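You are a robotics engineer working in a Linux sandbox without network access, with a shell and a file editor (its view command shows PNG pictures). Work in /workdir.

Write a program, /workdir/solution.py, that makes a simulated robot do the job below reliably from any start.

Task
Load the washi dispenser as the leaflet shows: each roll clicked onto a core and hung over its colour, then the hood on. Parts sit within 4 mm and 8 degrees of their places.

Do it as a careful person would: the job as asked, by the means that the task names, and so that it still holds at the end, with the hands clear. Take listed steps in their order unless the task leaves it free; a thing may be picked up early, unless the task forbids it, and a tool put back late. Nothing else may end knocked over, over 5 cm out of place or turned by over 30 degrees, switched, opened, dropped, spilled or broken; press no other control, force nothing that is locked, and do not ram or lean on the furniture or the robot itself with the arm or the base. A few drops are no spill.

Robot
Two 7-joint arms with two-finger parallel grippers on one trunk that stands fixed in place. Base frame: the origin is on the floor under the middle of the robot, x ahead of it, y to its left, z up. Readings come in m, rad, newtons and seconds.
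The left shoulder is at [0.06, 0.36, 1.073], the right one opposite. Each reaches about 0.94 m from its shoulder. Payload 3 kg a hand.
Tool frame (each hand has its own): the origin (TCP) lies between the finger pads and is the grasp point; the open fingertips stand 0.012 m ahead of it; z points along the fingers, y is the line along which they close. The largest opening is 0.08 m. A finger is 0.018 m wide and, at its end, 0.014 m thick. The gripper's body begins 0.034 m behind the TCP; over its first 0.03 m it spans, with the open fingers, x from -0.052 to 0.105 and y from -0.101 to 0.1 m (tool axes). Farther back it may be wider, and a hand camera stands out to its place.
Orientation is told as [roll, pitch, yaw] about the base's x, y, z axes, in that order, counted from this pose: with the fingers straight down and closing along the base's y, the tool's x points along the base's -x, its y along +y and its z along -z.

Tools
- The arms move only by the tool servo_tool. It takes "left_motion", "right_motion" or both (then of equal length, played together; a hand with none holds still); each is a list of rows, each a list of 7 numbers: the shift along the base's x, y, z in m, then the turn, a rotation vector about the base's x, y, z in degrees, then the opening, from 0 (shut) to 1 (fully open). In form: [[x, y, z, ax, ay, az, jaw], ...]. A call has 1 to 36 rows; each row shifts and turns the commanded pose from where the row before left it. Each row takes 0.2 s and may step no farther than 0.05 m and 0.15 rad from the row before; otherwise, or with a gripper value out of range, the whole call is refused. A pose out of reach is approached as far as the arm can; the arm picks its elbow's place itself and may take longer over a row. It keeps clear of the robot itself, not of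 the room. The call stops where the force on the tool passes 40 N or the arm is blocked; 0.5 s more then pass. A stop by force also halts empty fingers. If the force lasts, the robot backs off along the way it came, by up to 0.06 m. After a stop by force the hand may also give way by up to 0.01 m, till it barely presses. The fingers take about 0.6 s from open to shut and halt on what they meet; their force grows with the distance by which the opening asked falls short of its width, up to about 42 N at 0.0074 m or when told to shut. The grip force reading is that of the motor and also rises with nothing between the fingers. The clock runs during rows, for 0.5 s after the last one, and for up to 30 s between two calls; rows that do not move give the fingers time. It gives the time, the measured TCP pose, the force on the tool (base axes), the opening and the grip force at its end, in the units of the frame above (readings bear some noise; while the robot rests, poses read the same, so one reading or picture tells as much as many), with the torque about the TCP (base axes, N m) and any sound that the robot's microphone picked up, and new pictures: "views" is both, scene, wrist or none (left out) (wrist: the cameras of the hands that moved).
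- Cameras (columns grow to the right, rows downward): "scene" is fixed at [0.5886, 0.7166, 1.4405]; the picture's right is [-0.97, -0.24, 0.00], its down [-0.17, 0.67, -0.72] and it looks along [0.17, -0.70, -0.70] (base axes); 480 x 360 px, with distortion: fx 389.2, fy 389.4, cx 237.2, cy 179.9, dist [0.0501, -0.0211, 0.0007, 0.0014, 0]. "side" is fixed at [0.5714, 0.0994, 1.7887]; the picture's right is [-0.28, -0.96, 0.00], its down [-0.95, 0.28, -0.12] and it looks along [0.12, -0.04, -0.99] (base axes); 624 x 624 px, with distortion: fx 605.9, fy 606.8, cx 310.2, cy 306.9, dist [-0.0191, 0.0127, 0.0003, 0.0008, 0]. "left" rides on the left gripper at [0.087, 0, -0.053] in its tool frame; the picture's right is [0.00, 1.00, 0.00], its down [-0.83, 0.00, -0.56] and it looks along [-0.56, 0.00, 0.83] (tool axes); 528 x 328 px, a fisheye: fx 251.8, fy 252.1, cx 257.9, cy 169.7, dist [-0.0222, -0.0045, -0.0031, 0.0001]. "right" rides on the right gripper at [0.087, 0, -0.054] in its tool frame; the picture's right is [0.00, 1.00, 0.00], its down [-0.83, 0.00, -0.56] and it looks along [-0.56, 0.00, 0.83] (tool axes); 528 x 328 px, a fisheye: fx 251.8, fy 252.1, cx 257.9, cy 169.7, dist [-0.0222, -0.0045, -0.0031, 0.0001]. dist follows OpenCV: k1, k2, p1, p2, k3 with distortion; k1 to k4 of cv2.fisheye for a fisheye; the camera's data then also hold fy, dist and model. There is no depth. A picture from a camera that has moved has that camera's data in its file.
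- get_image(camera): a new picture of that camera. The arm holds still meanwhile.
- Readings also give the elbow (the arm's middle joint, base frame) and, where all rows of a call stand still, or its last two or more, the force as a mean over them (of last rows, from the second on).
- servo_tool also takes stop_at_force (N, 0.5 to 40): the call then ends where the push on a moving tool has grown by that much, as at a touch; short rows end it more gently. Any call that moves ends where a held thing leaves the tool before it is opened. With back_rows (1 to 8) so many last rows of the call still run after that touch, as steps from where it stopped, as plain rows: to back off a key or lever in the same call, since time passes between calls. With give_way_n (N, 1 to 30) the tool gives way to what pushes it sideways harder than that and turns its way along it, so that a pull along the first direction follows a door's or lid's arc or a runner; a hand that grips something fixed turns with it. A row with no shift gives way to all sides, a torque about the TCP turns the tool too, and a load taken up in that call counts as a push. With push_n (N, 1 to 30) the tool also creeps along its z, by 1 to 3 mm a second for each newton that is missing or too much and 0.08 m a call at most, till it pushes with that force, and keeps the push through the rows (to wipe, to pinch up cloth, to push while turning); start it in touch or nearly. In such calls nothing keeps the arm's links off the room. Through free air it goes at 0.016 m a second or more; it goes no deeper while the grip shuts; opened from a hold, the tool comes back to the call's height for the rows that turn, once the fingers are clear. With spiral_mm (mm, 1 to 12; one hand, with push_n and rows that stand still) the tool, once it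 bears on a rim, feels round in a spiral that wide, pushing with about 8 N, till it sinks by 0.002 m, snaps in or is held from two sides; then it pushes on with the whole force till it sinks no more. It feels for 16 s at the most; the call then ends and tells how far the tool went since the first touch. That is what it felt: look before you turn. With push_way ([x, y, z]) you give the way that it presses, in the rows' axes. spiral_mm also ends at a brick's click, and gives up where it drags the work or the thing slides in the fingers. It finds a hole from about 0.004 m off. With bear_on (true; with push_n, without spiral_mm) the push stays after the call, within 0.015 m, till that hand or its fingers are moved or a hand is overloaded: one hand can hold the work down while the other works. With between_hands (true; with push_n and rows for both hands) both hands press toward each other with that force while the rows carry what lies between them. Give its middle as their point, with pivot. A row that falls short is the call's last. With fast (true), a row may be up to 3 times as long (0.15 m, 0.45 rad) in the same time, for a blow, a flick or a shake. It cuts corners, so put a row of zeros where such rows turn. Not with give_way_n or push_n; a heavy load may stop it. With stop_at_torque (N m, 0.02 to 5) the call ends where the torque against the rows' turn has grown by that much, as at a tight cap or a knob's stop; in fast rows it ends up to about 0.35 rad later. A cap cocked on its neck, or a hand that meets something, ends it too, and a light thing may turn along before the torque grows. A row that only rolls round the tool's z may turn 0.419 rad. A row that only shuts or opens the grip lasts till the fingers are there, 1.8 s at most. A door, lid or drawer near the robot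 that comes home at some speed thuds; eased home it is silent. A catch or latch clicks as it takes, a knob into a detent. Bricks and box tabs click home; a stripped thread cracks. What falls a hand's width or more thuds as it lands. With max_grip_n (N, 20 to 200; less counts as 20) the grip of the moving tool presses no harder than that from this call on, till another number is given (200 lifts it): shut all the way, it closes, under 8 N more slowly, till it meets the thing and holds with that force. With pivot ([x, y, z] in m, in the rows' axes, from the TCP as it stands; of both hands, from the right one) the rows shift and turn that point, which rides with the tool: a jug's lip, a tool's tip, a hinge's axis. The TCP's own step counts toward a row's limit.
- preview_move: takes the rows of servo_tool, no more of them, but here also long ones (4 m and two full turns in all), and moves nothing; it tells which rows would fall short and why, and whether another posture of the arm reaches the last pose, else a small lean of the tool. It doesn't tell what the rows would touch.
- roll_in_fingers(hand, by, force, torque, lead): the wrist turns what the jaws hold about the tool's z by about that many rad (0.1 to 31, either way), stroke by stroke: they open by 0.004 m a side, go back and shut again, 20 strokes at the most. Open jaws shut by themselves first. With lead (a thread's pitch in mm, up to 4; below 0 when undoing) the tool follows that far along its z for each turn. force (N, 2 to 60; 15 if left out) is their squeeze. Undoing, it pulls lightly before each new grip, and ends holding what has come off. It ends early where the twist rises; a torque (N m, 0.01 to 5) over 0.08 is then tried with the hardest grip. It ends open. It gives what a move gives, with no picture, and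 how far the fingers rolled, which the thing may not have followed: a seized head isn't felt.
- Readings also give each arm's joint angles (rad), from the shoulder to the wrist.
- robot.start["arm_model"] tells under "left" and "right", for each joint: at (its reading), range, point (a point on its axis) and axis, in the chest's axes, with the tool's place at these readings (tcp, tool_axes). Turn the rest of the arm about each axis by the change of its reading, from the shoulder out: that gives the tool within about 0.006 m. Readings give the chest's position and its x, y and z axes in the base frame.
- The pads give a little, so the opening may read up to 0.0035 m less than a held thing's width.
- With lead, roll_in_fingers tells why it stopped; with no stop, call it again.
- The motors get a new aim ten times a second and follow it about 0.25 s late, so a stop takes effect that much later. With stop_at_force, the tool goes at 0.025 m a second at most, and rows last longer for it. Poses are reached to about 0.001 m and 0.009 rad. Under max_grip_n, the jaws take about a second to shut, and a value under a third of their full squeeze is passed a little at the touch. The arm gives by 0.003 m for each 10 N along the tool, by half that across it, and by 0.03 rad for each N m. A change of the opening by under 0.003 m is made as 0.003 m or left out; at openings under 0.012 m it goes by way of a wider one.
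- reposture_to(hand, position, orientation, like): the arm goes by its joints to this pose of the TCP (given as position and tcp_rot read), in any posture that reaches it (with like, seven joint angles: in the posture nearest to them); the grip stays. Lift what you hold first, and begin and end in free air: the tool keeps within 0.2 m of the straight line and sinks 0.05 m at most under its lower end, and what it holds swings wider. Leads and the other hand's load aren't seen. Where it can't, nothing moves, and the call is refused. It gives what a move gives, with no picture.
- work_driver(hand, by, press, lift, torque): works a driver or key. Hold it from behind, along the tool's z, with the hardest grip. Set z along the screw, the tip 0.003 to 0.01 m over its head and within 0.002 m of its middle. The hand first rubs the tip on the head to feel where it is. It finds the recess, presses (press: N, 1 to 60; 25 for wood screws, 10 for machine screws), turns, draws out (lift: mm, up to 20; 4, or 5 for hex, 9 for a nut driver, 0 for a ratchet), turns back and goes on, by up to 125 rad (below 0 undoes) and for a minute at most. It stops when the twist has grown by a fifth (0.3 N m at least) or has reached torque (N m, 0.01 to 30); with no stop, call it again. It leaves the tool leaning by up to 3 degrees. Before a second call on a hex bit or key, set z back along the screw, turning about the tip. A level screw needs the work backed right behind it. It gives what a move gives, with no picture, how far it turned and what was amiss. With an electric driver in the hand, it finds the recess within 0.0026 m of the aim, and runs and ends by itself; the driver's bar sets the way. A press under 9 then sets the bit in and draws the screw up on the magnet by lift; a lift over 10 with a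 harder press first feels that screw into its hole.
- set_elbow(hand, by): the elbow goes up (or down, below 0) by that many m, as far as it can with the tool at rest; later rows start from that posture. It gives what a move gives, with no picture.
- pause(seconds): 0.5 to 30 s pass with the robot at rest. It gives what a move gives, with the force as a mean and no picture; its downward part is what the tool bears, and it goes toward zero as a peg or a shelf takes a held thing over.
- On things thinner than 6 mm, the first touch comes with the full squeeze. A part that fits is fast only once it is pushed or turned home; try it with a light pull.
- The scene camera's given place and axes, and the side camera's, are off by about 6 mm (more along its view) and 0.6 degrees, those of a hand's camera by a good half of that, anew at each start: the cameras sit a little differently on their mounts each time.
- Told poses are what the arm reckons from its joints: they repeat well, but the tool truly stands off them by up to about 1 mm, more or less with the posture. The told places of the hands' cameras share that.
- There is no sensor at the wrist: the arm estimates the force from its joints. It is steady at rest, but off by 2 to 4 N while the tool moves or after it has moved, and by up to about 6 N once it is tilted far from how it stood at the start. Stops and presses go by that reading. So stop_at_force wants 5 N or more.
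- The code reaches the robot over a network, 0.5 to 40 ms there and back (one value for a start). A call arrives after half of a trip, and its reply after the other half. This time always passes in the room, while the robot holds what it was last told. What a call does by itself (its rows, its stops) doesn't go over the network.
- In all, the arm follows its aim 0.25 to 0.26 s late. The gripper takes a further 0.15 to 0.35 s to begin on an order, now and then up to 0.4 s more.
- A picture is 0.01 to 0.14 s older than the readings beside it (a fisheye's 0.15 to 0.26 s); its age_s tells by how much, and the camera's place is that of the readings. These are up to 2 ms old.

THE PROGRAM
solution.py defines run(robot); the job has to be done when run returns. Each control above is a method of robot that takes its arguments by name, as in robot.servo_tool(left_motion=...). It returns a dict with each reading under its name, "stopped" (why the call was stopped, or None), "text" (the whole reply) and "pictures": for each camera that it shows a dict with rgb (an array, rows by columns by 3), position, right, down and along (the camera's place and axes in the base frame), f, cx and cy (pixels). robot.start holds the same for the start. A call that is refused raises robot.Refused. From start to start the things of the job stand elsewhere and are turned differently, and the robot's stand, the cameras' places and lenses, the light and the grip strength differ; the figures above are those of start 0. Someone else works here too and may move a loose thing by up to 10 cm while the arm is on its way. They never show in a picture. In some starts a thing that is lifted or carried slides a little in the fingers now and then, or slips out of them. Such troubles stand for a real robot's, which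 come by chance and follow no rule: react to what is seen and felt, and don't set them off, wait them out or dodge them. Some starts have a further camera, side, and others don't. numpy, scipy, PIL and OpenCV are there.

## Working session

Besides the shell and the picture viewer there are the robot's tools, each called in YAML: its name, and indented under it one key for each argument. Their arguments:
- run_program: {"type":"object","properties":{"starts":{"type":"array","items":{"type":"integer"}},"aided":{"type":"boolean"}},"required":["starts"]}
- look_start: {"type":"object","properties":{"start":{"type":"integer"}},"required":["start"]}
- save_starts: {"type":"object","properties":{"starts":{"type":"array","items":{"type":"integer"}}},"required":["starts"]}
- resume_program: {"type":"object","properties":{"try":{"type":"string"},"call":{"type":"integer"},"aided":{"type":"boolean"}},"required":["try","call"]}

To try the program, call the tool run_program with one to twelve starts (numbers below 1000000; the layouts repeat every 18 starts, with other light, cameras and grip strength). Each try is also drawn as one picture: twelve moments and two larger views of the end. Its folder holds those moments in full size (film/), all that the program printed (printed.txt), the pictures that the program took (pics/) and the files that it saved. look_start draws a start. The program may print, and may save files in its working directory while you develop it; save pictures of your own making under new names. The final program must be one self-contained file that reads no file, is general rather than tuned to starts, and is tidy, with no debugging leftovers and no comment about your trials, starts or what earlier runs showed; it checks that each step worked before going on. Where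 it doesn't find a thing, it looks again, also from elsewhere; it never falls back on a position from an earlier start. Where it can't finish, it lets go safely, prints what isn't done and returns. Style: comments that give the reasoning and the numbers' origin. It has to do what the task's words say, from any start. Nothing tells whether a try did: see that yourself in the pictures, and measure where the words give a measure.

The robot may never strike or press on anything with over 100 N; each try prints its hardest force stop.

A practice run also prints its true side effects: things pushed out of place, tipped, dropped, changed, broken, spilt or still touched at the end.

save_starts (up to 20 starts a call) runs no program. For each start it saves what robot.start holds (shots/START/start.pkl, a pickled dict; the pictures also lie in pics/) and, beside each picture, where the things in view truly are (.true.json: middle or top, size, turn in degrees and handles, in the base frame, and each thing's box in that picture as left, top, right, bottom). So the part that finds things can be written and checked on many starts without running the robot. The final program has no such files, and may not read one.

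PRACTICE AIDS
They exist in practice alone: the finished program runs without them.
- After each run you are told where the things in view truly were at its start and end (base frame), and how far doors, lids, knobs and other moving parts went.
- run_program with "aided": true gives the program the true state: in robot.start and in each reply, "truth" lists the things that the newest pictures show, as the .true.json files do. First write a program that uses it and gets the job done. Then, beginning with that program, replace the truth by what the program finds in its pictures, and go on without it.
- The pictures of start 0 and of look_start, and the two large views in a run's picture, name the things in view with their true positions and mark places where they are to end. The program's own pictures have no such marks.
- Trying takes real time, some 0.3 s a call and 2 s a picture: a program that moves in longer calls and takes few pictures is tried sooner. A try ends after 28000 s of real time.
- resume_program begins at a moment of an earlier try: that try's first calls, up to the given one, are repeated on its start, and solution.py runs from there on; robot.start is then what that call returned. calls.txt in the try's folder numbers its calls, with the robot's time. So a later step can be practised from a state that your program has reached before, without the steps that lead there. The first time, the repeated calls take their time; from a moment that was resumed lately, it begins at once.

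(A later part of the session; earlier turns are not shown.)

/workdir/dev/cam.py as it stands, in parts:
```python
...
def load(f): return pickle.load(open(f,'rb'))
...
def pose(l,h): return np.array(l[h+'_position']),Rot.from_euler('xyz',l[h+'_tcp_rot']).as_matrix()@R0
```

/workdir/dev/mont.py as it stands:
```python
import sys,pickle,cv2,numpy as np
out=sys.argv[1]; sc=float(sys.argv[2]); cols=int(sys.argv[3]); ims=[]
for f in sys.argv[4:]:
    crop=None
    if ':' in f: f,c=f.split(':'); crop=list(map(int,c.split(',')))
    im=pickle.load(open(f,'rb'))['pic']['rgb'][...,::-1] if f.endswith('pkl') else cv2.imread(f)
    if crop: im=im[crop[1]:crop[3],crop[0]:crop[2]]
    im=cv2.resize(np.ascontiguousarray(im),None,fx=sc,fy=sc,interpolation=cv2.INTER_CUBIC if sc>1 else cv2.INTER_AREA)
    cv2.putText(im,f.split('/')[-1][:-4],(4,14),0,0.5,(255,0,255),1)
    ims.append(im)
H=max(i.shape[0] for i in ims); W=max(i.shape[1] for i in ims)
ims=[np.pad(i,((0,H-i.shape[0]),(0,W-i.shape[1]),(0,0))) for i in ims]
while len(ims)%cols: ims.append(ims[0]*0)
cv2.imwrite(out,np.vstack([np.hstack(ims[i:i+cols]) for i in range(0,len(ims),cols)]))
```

```bash
cd /workdir/runs/004_start0; sed -n '2,3p' printed.txt | cut -c1-700; sed -n '21,200p' printed.txt | grep -v "^right\|^chest\|ft_\|grip_w\|gripper_f" | cut -c1-230; python3 ../../dev/mont.py ../../v/a.png 1.1 3 r9.pkl Tr10.pkl r11.pkl Tr12.pkl Tr13.pkl r14.pkl Tr15.pkl r16.pkl Tr17.pkl Tr18.pkl Tr19.pkl
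```

```text
{'stopped': None, 'text': 'every row is in reach', 'every row is in reach': '', 'truth': [{'name': 'tape core', 'centre': [0.69, 0.24, 0.79], 'size': [0.035, 0.035, 0.028], 'yaw': 90.0, 'tilt': 0, 'foot_top_z': [0.776, 0.804]}, {'name': 'tape core', 'centre': [0.69, 0.318, 0.79], 'size': [0.035, 0.035, 0.028], 'yaw': 90.0, 'tilt': 0, 'foot_top_z': [0.776, 0.804]}, {'name': 'tape core', 'centre': [0.69, 0.396, 0.79], 'size': [0.035, 0.035, 0.028], 'yaw': 90.0, 'tilt': 0, 'foot_top_z': [0.776, 0.804]}, {'name': 'tape core', 'centre': [0.78, 0.24, 0.79], 'size': [0.035, 0.035, 0.028], 'yaw': 90.0, 'tilt': 0, 'foot_top_z': [0.776, 0.804]}, {'name': 'tape core', 'centre': [0.78, 0.318, 0.79], 'si
{'stopped': None, 'text': 'every row is in reach', 'every row is in reach': '', 'truth': [{'name': 'tape core', 'centre': [0.69, 0.24, 0.79], 'size': [0.035, 0.035, 0.028], 'yaw': 90.0, 'tilt': 0, 'foot_top_z': [0.776, 0.804]}, {'name': 'tape core', 'centre': [0.69, 0.318, 0.79], 'size': [0.035, 0.035, 0.028], 'yaw': 90.0, 'tilt': 0, 'foot_top_z': [0.776, 0.804]}, {'name': 'tape core', 'centre': [0.69, 0.396, 0.79], 'size': [0.035, 0.035, 0.028], 'yaw': 90.0, 'tilt': 0, 'foot_top_z': [0.776, 0.804]}, {'name': 'tape core', 'centre': [0.78, 0.24, 0.79], 'size': [0.035, 0.035, 0.028], 'yaw': 90.0, 'tilt': 0, 'foot_top_z': [0.776, 0.804]}, {'name': 'tape core', 'centre': [0.78, 0.318, 0.79], 'si
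go left [0.69  0.396 0.84 ] err mm [ -2.5   0.4 -13.8] deg 0.63 F [-0.1, 0.5, 0.4] w 0.0638 q [-0.168, 0.593, 0.113, 1.899, -0.106, 0.663, 0.014] STOP: None
TRUTH Tr6 [('purple', [0.691, 0.396, 0.79], 174.0, 0), ('washi ', [0.74, 0.075, 0.772], -90.0, 0)]
go left [0.69  0.396 0.87 ] err mm [ 0.3 -0.1 -0.1] deg 0.09 F [0.4, 0.4, -0.2] w 0.0638 q [-0.374, 0.539, 0.337, 1.897, -0.253, 0.747, -1.031] STOP: None
go left [0.6888 0.3986 0.8328] err mm [-0.1  0.3 -0. ] deg 0.33 F [-0.1, 2.3, 2.1] w 0.0638 q [-1.042, 0.887, 0.904, 2.018, 0.298, 0.442, -1.791] STOP: None
go left [0.6888 0.3986 0.7928] err mm [0.1 0.3 0.7] deg 0.53 F [-0.5, 2.8, 2.9] w 0.0638 q [-1.011, 0.977, 0.864, 1.983, 0.281, 0.405, -1.819] STOP: None
go left [0.6888 0.3986 0.7928] err mm [-0.1 -0.8 -0.9] deg 0.36 F [-0.3, 2.6, 1.6] w 0.0638 q [-1.004, 0.974, 0.859, 1.984, 0.274, 0.398, -1.822] STOP: None
grip left 0 0.0427 42.0 [-0.3, 2.5, 1.6] None
go left [0.6888 0.3986 0.8928] err mm [-0.7  0.6 -0.5] deg 0.29 F [0.5, 2.1, 1.6] w 0.0427 q [-1.112, 0.77, 0.986, 2.047, 0.325, 0.522, -1.726] STOP: None
   TEXT []
TRUTH Tr10 [('tape c', [0.689, 0.396, 0.891], 90.0, 1), ('purple', [0.689, 0.396, 0.891], 174.0, 1), ('washi ', [0.74, 0.075, 0.772], -90.0, 0)]
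go left [0.62 0.12 0.9 ] err mm [ 1.1  0.5 -0.3] deg 0.46 F [1.8, 1.1, 0.7] w 0.0427 q [-0.117, 0.466, 0.548, 1.981, -0.347, 0.78, -0.937] STOP: None
go left [0.62   0.0472 0.8538] err mm [-1.1 -1.3  0.2] deg 0.15 F [-0.8, -1.5, 0.1] w 0.0427 q [0.485, 0.895, 0.286, 1.326, -0.77, 1.588, -0.588] STOP: None
go left [0.62   0.0472 0.7838] err mm [-0.3  0.4 -0.3] deg 0.3 F [-0.3, -0.6, -1.2] w 0.0427 q [0.499, 1.023, 0.258, 1.283, -0.787, 1.513, -0.55] STOP: None
go left [0.62   0.0472 0.7838] err mm [ 0.4 -0.1 -0.3] deg 0.22 F [-0.8, -0.7, -0.1] w 0.0427 q [0.503, 1.023, 0.257, 1.281, -0.791, 1.511, -0.545] STOP: None
go left [0.62   0.0472 0.7688] err mm [-0.2 -0.6  4. ] deg 0.22 F [-1.2, -0.6, 0.1] w 0.0427 q [0.506, 1.045, 0.251, 1.271, -0.791, 1.503, -0.539] STOP: stopped in row 1 (left hand): the force on the tool changed by as much as was
   TEXT ["stopped in row 1 (left hand): the force on the tool changed by as much as was asked; the commanded pose now lies on the row's line, as far along as the tool got"]
grip left 0.8 0.0637 0.1 [-1.3, -0.3, -0.2] None
TRUTH Tr12 [('tape c', [0.622, 0.048, 0.771], 1.0, 90), ('purple', [0.622, 0.048, 0.771], -179.0, 90), ('washi ', [0.74, 0.075, 0.772], -90.0, 0)]
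go left [0.62   0.0472 0.8338] err mm [-0.1  0.2  0.1] deg 0.3 F [0.1, -2.0, -0.8] w 0.0637 q [0.499, 0.929, 0.264, 1.319, -0.768, 1.564, -0.581] STOP: None
TRUTH Tr13 [('tape c', [0.622, 0.048, 0.771], 1.0, 90), ('purple', [0.622, 0.048, 0.771], -179.0, 90), ('washi ', [0.74, 0.075, 0.772], -90.0, 0)]
go left [0.62  0.05  0.831] err mm [-0.7  0.1  0.4] deg 0.13 F [0.2, -0.3, -0.7] w 0.0637 q [0.028, 0.684, 0.511, 1.843, -0.478, 0.74, -0.766] STOP: None
go left [0.62  0.05  0.774] err mm [-0.1 -0.5  0.5] deg 0.12 F [0.6, 0.0, 0.8] w 0.0637 q [0.075, 0.798, 0.45, 1.806, -0.532, 0.663, -0.737] STOP: None
go left [0.62  0.05  0.774] err mm [ 0.7 -0.2 -1. ] deg 0.12 F [1.1, 0.1, 1.2] w 0.0637 q [0.075, 0.799, 0.45, 1.805, -0.532, 0.661, -0.735] STOP: None
grip left 0 0.0425 42.1 [0.9, 0.1, 1.4] None
go left [0.62  0.05  0.861] err mm [0.1 0.  1.1] deg 0.12 F [-0.1, 0.0, 0.5] w 0.0425 q [-0.009, 0.634, 0.56, 1.848, -0.457, 0.792, -0.78] STOP: None
TRUTH Tr15 [('tape c', [0.62, 0.048, 0.859], 1.0, 90), ('purple', [0.62, 0.048, 0.859], -180.0, 90), ('washi ', [0.74, 0.075, 0.772], -90.0, 0)]
go left [0.74   0.153  0.8614] err mm [-0.3  0.6  0.1] deg 0.16 F [1.5, 0.6, 0.0] w 0.0425 q [-0.096, 0.815, 0.494, 1.504, -0.442, 0.934, -1.038] STOP: None
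go left [0.74   0.153  0.8264] err mm [0.6 0.2 0. ] deg 0.01 F [-0.8, 1.3, -0.5] w 0.0425 q [-0.077, 0.874, 0.468, 1.494, -0.464, 0.885, -1.028] STOP: None
go left [0.74   0.153  0.8264] err mm [0.5 0.2 0.1] deg 0.01 F [-0.8, 1.1, -0.2] w 0.0425 q [-0.077, 0.874, 0.468, 1.492, -0.463, 0.887, -1.028] STOP: None
TRUTH Tr17 [('tape c', [0.741, 0.151, 0.824], 1.0, 90), ('purple', [0.741, 0.151, 0.824], -180.0, 90), ('washi ', [0.74, 0.075, 0.772], -90.0, 0)]
go left [0.74   0.153  0.7864] err mm [-0.3 -1.4 12.7] deg 0.01 F [-0.4, 0.8, 1.3] w 0.0425 q [-0.061, 0.922, 0.449, 1.48, -0.476, 0.85, -1.021] STOP: stopped in row 2 (left hand): the force on the tool changed by as much as was a
   TEXT ["stopped in row 2 (left hand): the force on the tool changed by as much as was asked; the commanded pose now lies on the row's line, as far along as the tool got"]
TRUTH Tr18 [('tape c', [0.74, 0.15, 0.797], 1.0, 90), ('purple', [0.74, 0.15, 0.797], -180.0, 90), ('washi ', [0.74, 0.075, 0.772], -90.0, 0)]
grip left 0.75 0.0595 0.0 [-0.4, 0.4, 0.2] None
go left [0.74   0.153  0.8664] err mm [ 0.1 -0.7  0.4] deg 0.13 F [0.5, 0.8, 0.3] w 0.0595 q [-0.087, 0.805, 0.487, 1.506, -0.431, 0.939, -1.044] STOP: None
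TRUTH Tr19 [('tape c', [0.74, 0.152, 0.786], 0.0, 90), ('purple', [0.74, 0.152, 0.786], 180.0, 90), ('washi ', [0.74, 0.075, 0.772], -90.0, 0)]
go left [0.74   0.153  0.9864] err mm [-0.8  0.4  0.6] deg 0.12 F [0.7, 1.7, 0.0] w 0.0595 q [-0.115, 0.646, 0.539, 1.449, -0.346, 1.141, -1.091] STOP: None
time: 81.8
time: 83.2
go left [0.6  0.2  0.95] err mm [-0.1  0.4  1. ] deg 0.29 F [-0.2, 1.6, 1.0] w 0.0595 q [0.635, 0.209, -0.356, 2.147, 0.108, 0.801, -1.36] STOP: None
go left [0.6 0.2 1. ] err mm [ 0.3 -0.9 -0.8] deg 0.2 F [1.1, 0.4, 0.0] w 0.0595 q [0.639, 0.133, -0.358, 2.103, 0.056, 0.915, -1.318] STOP: None
time: 85.9
left hand out of reach, approached as far as the arm can: row 1
```

View /workdir/v/a.png

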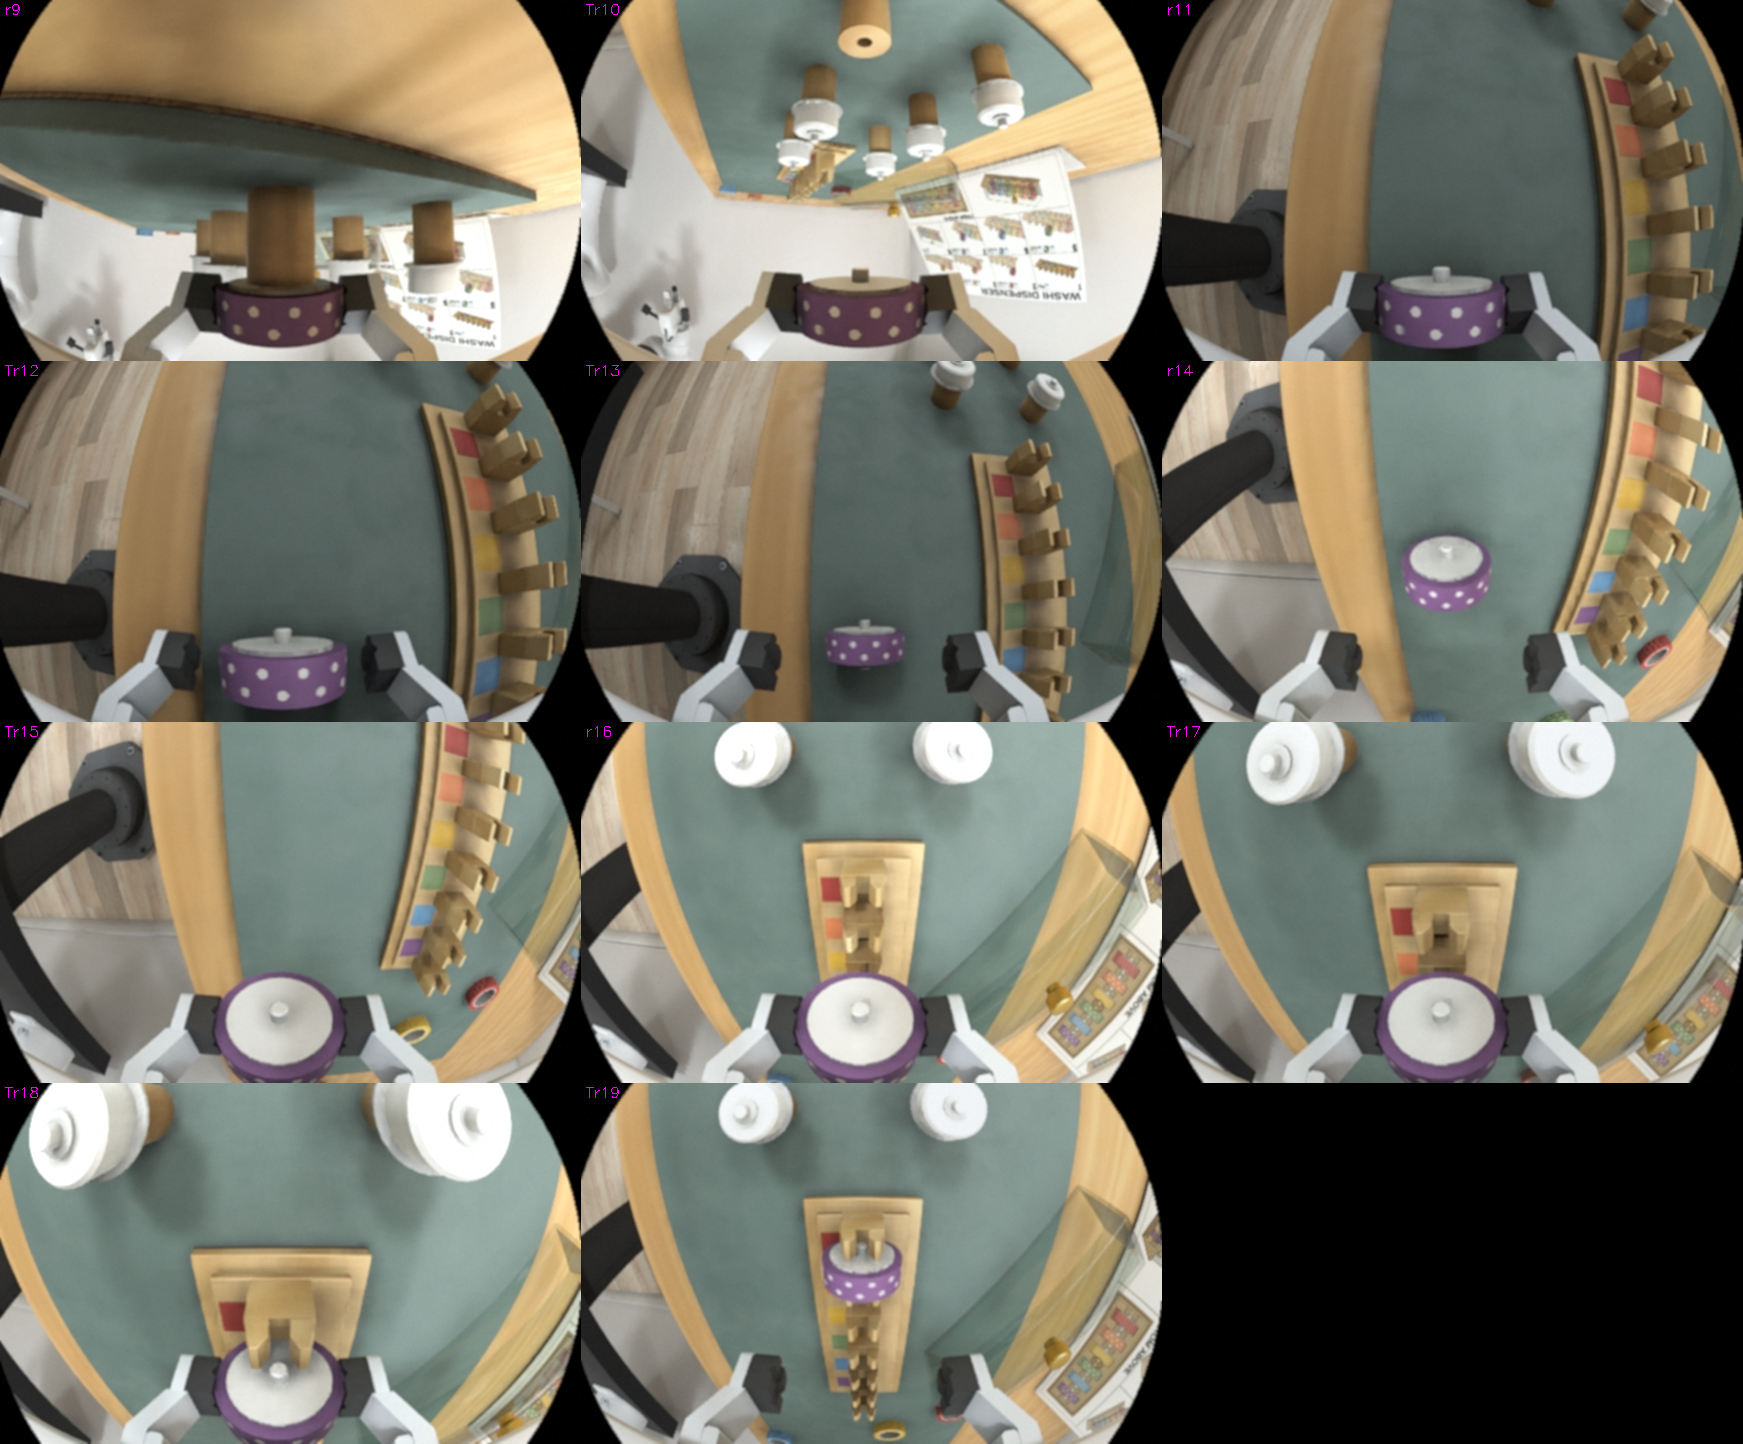

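```bash
cd /workdir/runs/004_start0; sed -n '4,21p' printed.txt | sed 's/ q \[[^]]*\]//' | cut -c1-250; cd ../..; python3 - <<'E'
import sys; sys.path.insert(0,'dev')
from cam import *
import glob
for f in sorted(glob.glob('runs/004_start0/*.pkl'))[:22:2]:
    d=load(f); p=d['pic']; t,R=pose(d['last'],'left'); print(f[-8:],((p['position']-t)@R*1000).round(2),(p['along']@R).round(4),(p['right']@R).round(4),p['age_s'])
E
```

```text
go left [ 0.64  -0.013  0.95 ] err mm [ 0.5  0.5 -0.8] deg 0.26 F [0.8, 1.1, 0.3] w 0.08 STOP: None
go left [ 0.64  -0.013  0.82 ] err mm [ 0.5 -0.7  0.5] deg 0.33 F [-0.2, 0.8, 0.6] w 0.08 STOP: None
go left [ 0.64   -0.013   0.7635] err mm [-0.1  0.1  0.7] deg 0.21 F [0.2, 0.8, 0.2] w 0.08 STOP: None
go left [ 0.64   -0.013   0.7635] err mm [-0.4  0.1 -0.8] deg 0.21 F [0.2, 1.2, 0.0] w 0.08 STOP: None
grip left 0 0.0409 42.3 [0.3, 1.2, 0.0] None
go left [ 0.64  -0.013  0.85 ] err mm [-0.3  0.6 -0.1] deg 0.26 F [1.1, 1.4, 0.7] w 0.0409 STOP: None
go left [0.69  0.396 0.85 ] err mm [ 1.  -1.4  0. ] deg 0.28 F [0.8, 0.2, 0.9] w 0.0409 STOP: None
go left [0.69  0.396 0.822] err mm [-0.8  0.   0.9] deg 0.31 F [0.5, 1.0, 1.2] w 0.0409 STOP: None
go left [0.69  0.396 0.822] err mm [-0.1  0.5 -0.9] deg 0.23 F [0.6, 1.0, 0.6] w 0.0409 STOP: None
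TRUTH Tr3 [('purple', [0.69, 0.397, 0.815], 175.0, 0), ('washi ', [0.74, 0.075, 0.772], -90.0, 0)]
go left [0.69  0.396 0.79 ] err mm [0.7 0.3 7.2] deg 0.23 F [0.2, 0.4, 1.6] w 0.043 STOP: stopped in row 1 (left hand): the force on the tool changed by as much as was asked; the commanded pose now lies on the row's line, as far along as the tool got
   TEXT ["stopped in row 1 (left hand): the force on the tool changed by as much as was asked; the commanded pose now lies on the row's line, as far along as the tool got"]
TRUTH Tr4 [('purple', [0.691, 0.396, 0.791], 175.0, 1), ('washi ', [0.74, 0.075, 0.772], -90.0, 0)]
go left [0.69  0.396 0.78 ] err mm [ 1.8  0.1 13.4] deg 0.66 F [-7.9, 1.4, 26.4] w 0.0431 STOP: None
   TEXT ['heard: snap']
TRUTH Tr5 [('purple', [0.691, 0.396, 0.79], 174.0, 1), ('washi ', [0.74, 0.075, 0.772], -90.0, 0)]
grip left 0.8 0.0638 0.1 [-0.7, 1.1, 0.4] None
go left [0.69  0.396 0.84 ] err mm [ -2.5   0.4 -13.8] deg 0.63 F [-0.1, 0.5, 0.4] w 0.0638 STOP: None
Tr10.pkl [ 87.42   1.07 -54.  ] [-5.629e-01 -7.000e-04  8.265e-01] [-7.e-04  1.e+00  4.e-04] 0.19
Tr13.pkl [ 87.48   0.31 -52.47] [-5.625e-01 -6.000e-04  8.268e-01] [-1.e-04  1.e+00  7.e-04] 0.173
Tr17.pkl [ 88.     0.48 -53.2 ] [-5.625e-01 -8.000e-04  8.267e-01] [-1.e-04  1.e+00  9.e-04] 0.175
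Tr19.pkl [ 87.9    0.38 -53.3 ] [-0.5629 -0.001   0.8266] [-5.e-04  1.e+00  9.e-04] 0.171
/Tr4.pkl [ 86.28   1.15 -53.4 ] [-5.614e-01  8.000e-04  8.276e-01] [ 4.e-04  1.e+00 -6.e-04] 0.177
/Tr6.pkl [ 86.13   1.08 -53.24] [-5.618e-01 -7.000e-04  8.273e-01] [-2.e-04  1.e+00  7.e-04] 0.174
/r11.pkl [ 87.4    0.26 -52.38] [-0.5621 -0.      0.827 ] [1.e-04 1.e+00 1.e-04] 0.172
/r16.pkl [ 87.9    0.48 -53.3 ] [-5.628e-01 -8.000e-04  8.266e-01] [-3.e-04  1.e+00  7.e-04] 0.18
0/r7.pkl [ 87.61   0.9  -54.31] [-5.611e-01 -7.000e-04  8.277e-01] [4.0e-04 1.0e+00 1.1e-03] 0.167
0/r9.pkl [ 87.68   0.89 -54.24] [-5.623e-01  7.000e-04  8.269e-01] [ 8.000e-04  9.999e-01 -3.000e-04] 0.173
```

```bash
cd /workdir; cat > dev/kin.py <<'E'
import numpy as np,pickle,re
from scipy.spatial.transform import Rotation as Rot
R0=np.diag([-1.,1.,-1.])
def rv(v): return Rot.from_rotvec(v).as_matrix()
def T(yaw,th): return rv([0,0,np.radians(yaw)])@rv([0,np.radians(th),0])@R0
class Arm:
    def __init__(s,st,h):
        m=st['arm_model'][h]; s.at=np.array(m['at']); s.rng=np.array(m['range']); c=np.array(st['chest position'])
        s.pt=np.array(m['point'])+c; s.ax=np.array(m['axis']); s.ax/=np.linalg.norm(s.ax,axis=1,keepdims=True); s.tcp=np.array(m['tcp'])+c
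        s.R=Rot.from_matrix(np.array(m['tool_axes']).T).as_matrix()
    def fk(s,q):
        R=np.eye(3); t=np.zeros(3); P=[];A=[]
        for i in range(7):
            p=R@s.pt[i]+t; a=R@s.ax[i]; Q=rv(a*(q[i]-s.at[i])); R=Q@R; t=Q@(t-p)+p; P.append(p);A.append(a)
        return R@s.tcp+t,R@s.R,np.array(P),np.array(A)
    def step(s,q,p,R,W,it=4):
        for _ in range(it):
            t,Q,P,A=s.fk(q); J=np.r_[np.cross(A,t-P).T,A.T]; e=np.r_[p-t,Rot.from_matrix(R@Q.T).as_rotvec()]
            q=q+W*(J.T@np.linalg.solve((J*W)@J.T+1e-5*np.eye(6),e))
        return q
    def line(s,q,p,R,W,n=20):
        t,Q,_,_=s.fk(q); w=Rot.from_matrix(R@Q.T).as_rotvec()
        for k in range(1,n+1): q=s.step(q,t+(p-t)*k/n,rv(w*k/n)@Q,W,2)
        return q
if __name__=='__main__':
    st=pickle.load(open('shots/0/start.pkl','rb')); a=Arm(st,'left')
    qs=[]
    for f in ('runs/002_start0/printed.txt','runs/004_start0/printed.txt'):
        qs.append([np.array(eval(m)) for m in re.findall(r'go left .* q (\[[^]]*\])',open(f).read())])
    for Q in qs:
      for q0,q1 in zip(Q,Q[1:]):
        if abs(q1-q0).max()<0.25: continue
        p,R,_,_=a.fk(q1); print((q1-q0).round(2),(a.line(q0,p,R,np.ones(7))-q1).round(2))
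E
python3 dev/kin.py
```

```text
[-0.02  0.31 -0.02 -0.25 -0.02 -0.07 -0.03] [ 0. -0. -0.  0.  0. -0. -0.]
[-0.02  0.03 -0.05  0.27 -0.05 -0.73 -0.02] [-0.  0.  0. -0. -0.  0.  0.]
[-0.02 -0.1   0.03 -0.28  0.03  0.82 -0.03] [-0.  0.  0. -0. -0.  0.  0.]
[ 0.36  0.24  0.07 -0.4  -0.06  0.17  0.43] [-0.  0.  0. -0. -0.  0.  0.]
[ 0.26 -0.09 -0.24  0.27 -0.22 -0.57  0.34] [-0. -0.  0. -0. -0.  0.  0.]
[-0.2  -0.04  0.24 -0.37  0.24  0.8  -0.29] [ 0. -0. -0.  0.  0. -0. -0.]
[-0.33 -0.07  0.25  0.16 -0.17 -0.05 -1.58] [-0.  0.  0. -0. -0.  0.  0.]
[ 0.41 -0.38 -0.41  0.04 -0.01  0.33  1.72] [ 0. -0. -0.  0.  0. -0. -0.]
[ 0.07 -0.39  0.07 -0.09  0.04  0.48  0.13] [ 0. -0. -0.  0.  0. -0. -0.]
[-1.1  -0.88  0.92  0.8   0.32 -1.77  1.52] [-0.   -0.   -0.01  0.   -0.05  0.    0.05]
[-0.58 -0.16 -0.07  0.27  0.07 -0.12 -0.66] [ 0.01 -0.   -0.01  0.    0.01 -0.   -0.01]
[-0.21 -0.05  0.22 -0.   -0.15  0.08 -1.04] [-0.01  0.    0.01 -0.   -0.    0.    0.  ]
[-0.67  0.35  0.57  0.12  0.55 -0.3  -0.76] [-0.    0.    0.    0.   -0.01 -0.    0.01]
[ 1.   -0.3  -0.44 -0.07 -0.67  0.26  0.79] [-0.  0.  0. -0. -0.  0.  0.]
[ 0.6   0.43 -0.26 -0.66 -0.42  0.81  0.35] [-0.    0.    0.01 -0.   -0.    0.    0.  ]
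[-0.47 -0.24  0.25  0.52  0.29 -0.82 -0.19] [-0.01  0.    0.01 -0.   -0.01  0.    0.01]
[-0.09  0.18 -0.07 -0.34  0.02  0.14 -0.26] [-0.01  0.    0.01 -0.   -0.01  0.    0.  ]
[ 0.75 -0.44 -0.9   0.7   0.45 -0.34 -0.27] [-0.96  0.03  0.98 -0.   -0.3   0.01  0.21]
```

```bash
cd /workdir && ls -la . dev runs && cat dev/base.py && cat dev/cam.py && cat dev/kin.py
```

```text
.:
total 40
drwxr-xr-x  8 agent agent 4096 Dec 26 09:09 .
drwxr-xr-x 22 root  root  4096 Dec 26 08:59 ..
drwxr-xr-x  2 agent agent 4096 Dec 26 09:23 dev
drwxr-xr-x  2 agent agent 4096 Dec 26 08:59 pics
drwxr-xr-x  5 agent agent 4096 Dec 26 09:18 runs
drwxr-xr-x 20 agent agent 4096 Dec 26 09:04 shots
-rw-r--r--  1 agent agent 5168 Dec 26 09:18 solution.py
drwxr-xr-x  3 agent agent 4096 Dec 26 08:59 start0
drwxr-xr-x  2 agent agent 4096 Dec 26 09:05 v

dev:
total 44
drwxr-xr-x 2 agent agent 4096 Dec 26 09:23 .
drwxr-xr-x 8 agent agent 4096 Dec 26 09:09 ..
-rw-r--r-- 1 agent agent 2928 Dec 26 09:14 base.py
-rw-r--r-- 1 agent agent 1356 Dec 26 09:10 cam.py
-rw-r--r-- 1 agent agent 1114 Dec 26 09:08 e1.py
-rw-r--r-- 1 agent agent 2240 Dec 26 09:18 e2.py
-rw-r--r-- 1 agent agent 3998 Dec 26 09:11 fit1.py
-rw-r--r-- 1 agent agent  176 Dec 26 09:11 he0.npy
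-rw-r--r-- 1 agent agent 1741 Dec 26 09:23 kin.py
-rw-r--r-- 1 agent agent  828 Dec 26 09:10 mont.py
-rw-r--r-- 1 agent agent  748 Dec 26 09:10 zoom.py

runs:
total 20
drwxr-xr-x 5 agent agent 4096 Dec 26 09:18 .
drwxr-xr-x 8 agent agent 4096 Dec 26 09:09 ..
drwxr-xr-x 4 agent agent 4096 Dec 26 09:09 002_start0
drwxr-xr-x 4 agent agent 4096 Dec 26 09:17 003_start0
drwxr-xr-x 4 agent agent 4096 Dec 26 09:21 004_start0
import numpy as np, cv2, pickle
from scipy.spatial.transform import Rotation as Rot
R0=np.diag([-1.,1.,-1.])
def rv(v): return Rot.from_rotvec(v).as_matrix()
def Rz(d): return rv([0,0,np.radians(d)])
def Ry(d): return rv([0,np.radians(d),0])
def Rx(d): return rv([np.radians(d),0,0])
class B:
    def __init__(s,robot):
        s.r=robot; s.last=dict(robot.start); s.jaw={h:min(1,robot.start[h+'_grip_width']/0.08) for h in('left','right')}; s.n=0; s.log=[]
    def pose(s,h):
        return np.array(s.last[h+'_position']),Rot.from_euler('xyz',s.last[h+'_tcp_rot']).as_matrix()@R0
    def upd(s,o):
        s.last.update(o); return o
    def rows(s,h,p,R,jaw=None,step=0.04,ang=0.13):
        p0,Rc=s.pose(h)
        if R is None: R=Rc
        if jaw is not None: s.jaw[h]=jaw
        d=np.array(p)-p0; w=Rot.from_matrix(R@Rc.T).as_rotvec()
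        n=max(1,int(np.ceil(max(np.linalg.norm(d)/step,np.linalg.norm(w)/ang))))
        return [[*map(float,d/n),*map(float,np.degrees(w/n)),float(s.jaw[h])]]*n
    def go(s,h,p,R=None,jaw=None,step=0.04,ang=0.13,**k):
        rows=s.rows(h,p,R,jaw,step,ang)
        for i in range(0,len(rows),36):
            o=s.upd(s.r.servo_tool(**{h+'_motion':rows[i:i+36]},**k))
            if o['stopped']: break
        q,Q=s.pose(h)
        print('go',h,np.round(p,4),'err mm',np.round((q-p)*1000,1),'deg',None if R is None else round(np.degrees(Rot.from_matrix(R@Q.T).magnitude()),2),'F',o[h+'_ft_force'],'w',o[h+'_grip_width'],'q',o[h+'_joint angles'],'STOP:',o['stopped'])
        return o
    def grip(s,h,jaw,**k):
        s.jaw[h]=jaw
        o=s.upd(s.r.servo_tool(**{h+'_motion':[[0,0,0,0,0,0,float(jaw)]]},**k))
        print('grip',h,jaw,o[h+'_grip_width'],o[h+'_gripper_force'],o[h+'_ft_force'],o['stopped']); return o
    def pic(s,c,name):
        o=s.r.get_image(camera=c); p=o['pictures'][c]
        pickle.dump(dict(pic=p,last={k:v for k,v in s.last.items() if k not in('pictures','truth')},truth=o.get('truth')),open(f'{name}.pkl','wb'))
        return p
    def look(s,h,campos,yaw,pitch):
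        # camera at campos looking toward yaw (deg), pitched down by pitch; tool yaw 0 has the camera looking 56 deg down
        R=Rz(yaw)@Ry(pitch-56)@R0
        return s.go(h,np.array(campos)-R@np.array([0.087,0,-0.053]),R)
    def fine(s,h,p,R=None,**k):
        s.go(h,p,R,**k); return s.go(h,p,R)
    def still(s,c,name):
        s.upd(s.r.pause(seconds=0.5)); p=s.pic(c,name)
        t=s.r.get_image(camera='side').get('truth') if name.startswith('T') else None
        if t: print('TRUTH',name,[(x['name'][:6],x['centre'],x['yaw'],x['tilt']) for x in t if x['name'].startswith(s.watch) or (x['name']=='tape core' and x['centre'][2]!=0.79)or 'washi disp' in x['name']])
        return p
def T(yaw,th): return Rz(yaw)@Ry(th)@R0
def extra(o): print('   TEXT',[l for l in o['text'].split('\n') if not l.startswith(('left_','right_','chest','time','left joints','right joints'))])
import numpy as np,cv2,pickle
from scipy.spatial.transform import Rotation as Rot
R0=np.diag([-1.,1.,-1.])
def load(f): return pickle.load(open(f,'rb'))
def axes(p):
    M=np.array([p['right'],p['down'],p['along']],float); u,_,v=np.linalg.svd(M); return u@v
def K(p): return np.array([[p['f'],0,p['cx']],[0,p['fy'],p['cy']],[0,0,1.]])
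def proj(p,X,pos=None,M=None):
    X=np.atleast_2d(X); M=axes(p) if M is None else M; pos=p['position'] if pos is None else pos
    c=(X-pos)@M.T; d=p['dist']
    if p['model']=='fisheye':
        r=np.hypot(c[:,0],c[:,1])+1e-12; t=np.arctan2(r,c[:,2]); t2=t*t
        s=t*(1+t2*(d[0]+t2*(d[1]+t2*(d[2]+t2*d[3]))))/r; x,y=c[:,0]*s,c[:,1]*s
    else:
        a,b=c[:,0]/c[:,2],c[:,1]/c[:,2]; r2=a*a+b*b; k=1+r2*(d[0]+r2*(d[1]+r2*d[4]))
        x=a*k+2*d[2]*a*b+d[3]*(r2+2*a*a); y=b*k+d[2]*(r2+2*b*b)+2*d[3]*a*b
    return np.stack([p['f']*x+p['cx'],p['fy']*y+p['cy']],1)
def rays(p,uv,M=None):
    uv=np.atleast_2d(uv).astype(float).reshape(-1,1,2); M=axes(p) if M is None else M
    n=(cv2.fisheye.undistortPoints(uv,K(p),np.array(p['dist'])) if p['model']=='fisheye' else cv2.undistortPoints(uv,K(p),np.array(p['dist']))).reshape(-1,2)
    r=np.c_[n,np.ones(len(n))]@M; return r/np.linalg.norm(r,axis=1,keepdims=True)
def pose(l,h): return np.array(l[h+'_position']),Rot.from_euler('xyz',l[h+'_tcp_rot']).as_matrix()@R0
import numpy as np,pickle,re
from scipy.spatial.transform import Rotation as Rot
R0=np.diag([-1.,1.,-1.])
def rv(v): return Rot.from_rotvec(v).as_matrix()
def T(yaw,th): return rv([0,0,np.radians(yaw)])@rv([0,np.radians(th),0])@R0
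class Arm:
    def __init__(s,st,h):
        m=st['arm_model'][h]; s.at=np.array(m['at']); s.rng=np.array(m['range']); c=np.array(st['chest position'])
        s.pt=np.array(m['point'])+c; s.ax=np.array(m['axis']); s.ax/=np.linalg.norm(s.ax,axis=1,keepdims=True); s.tcp=np.array(m['tcp'])+c
        s.R=Rot.from_matrix(np.array(m['tool_axes']).T).as_matrix()
    def fk(s,q):
        R=np.eye(3); t=np.zeros(3); P=[];A=[]
        for i in range(7):
            p=R@s.pt[i]+t; a=R@s.ax[i]; Q=rv(a*(q[i]-s.at[i])); R=Q@R; t=Q@(t-p)+p; P.append(p);A.append(a)
        return R@s.tcp+t,R@s.R,np.array(P),np.array(A)
    def step(s,q,p,R,W,it=4):
        for _ in range(it):
            t,Q,P,A=s.fk(q); J=np.r_[np.cross(A,t-P).T,A.T]; e=np.r_[p-t,Rot.from_matrix(R@Q.T).as_rotvec()]
            q=q+W*(J.T@np.linalg.solve((J*W)@J.T+1e-5*np.eye(6),e))
        return q
    def line(s,q,p,R,W,n=20):
        t,Q,_,_=s.fk(q); w=Rot.from_matrix(R@Q.T).as_rotvec()
        for k in range(1,n+1): q=s.step(q,t+(p-t)*k/n,rv(w*k/n)@Q,W,2)
        return q
if __name__=='__main__':
    st=pickle.load(open('shots/0/start.pkl','rb')); a=Arm(st,'left')
    qs=[]
    for f in ('runs/002_start0/printed.txt','runs/004_start0/printed.txt'):
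        qs.append([np.array(eval(m)) for m in re.findall(r'go left .* q (\[[^]]*\])',open(f).read())])
    for Q in qs:
      for q0,q1 in zip(Q,Q[1:]):
        if abs(q1-q0).max()<0.25: continue
        p,R,_,_=a.fk(q1); print((q1-q0).round(2),(a.line(q0,p,R,np.ones(7))-q1).round(2))
```

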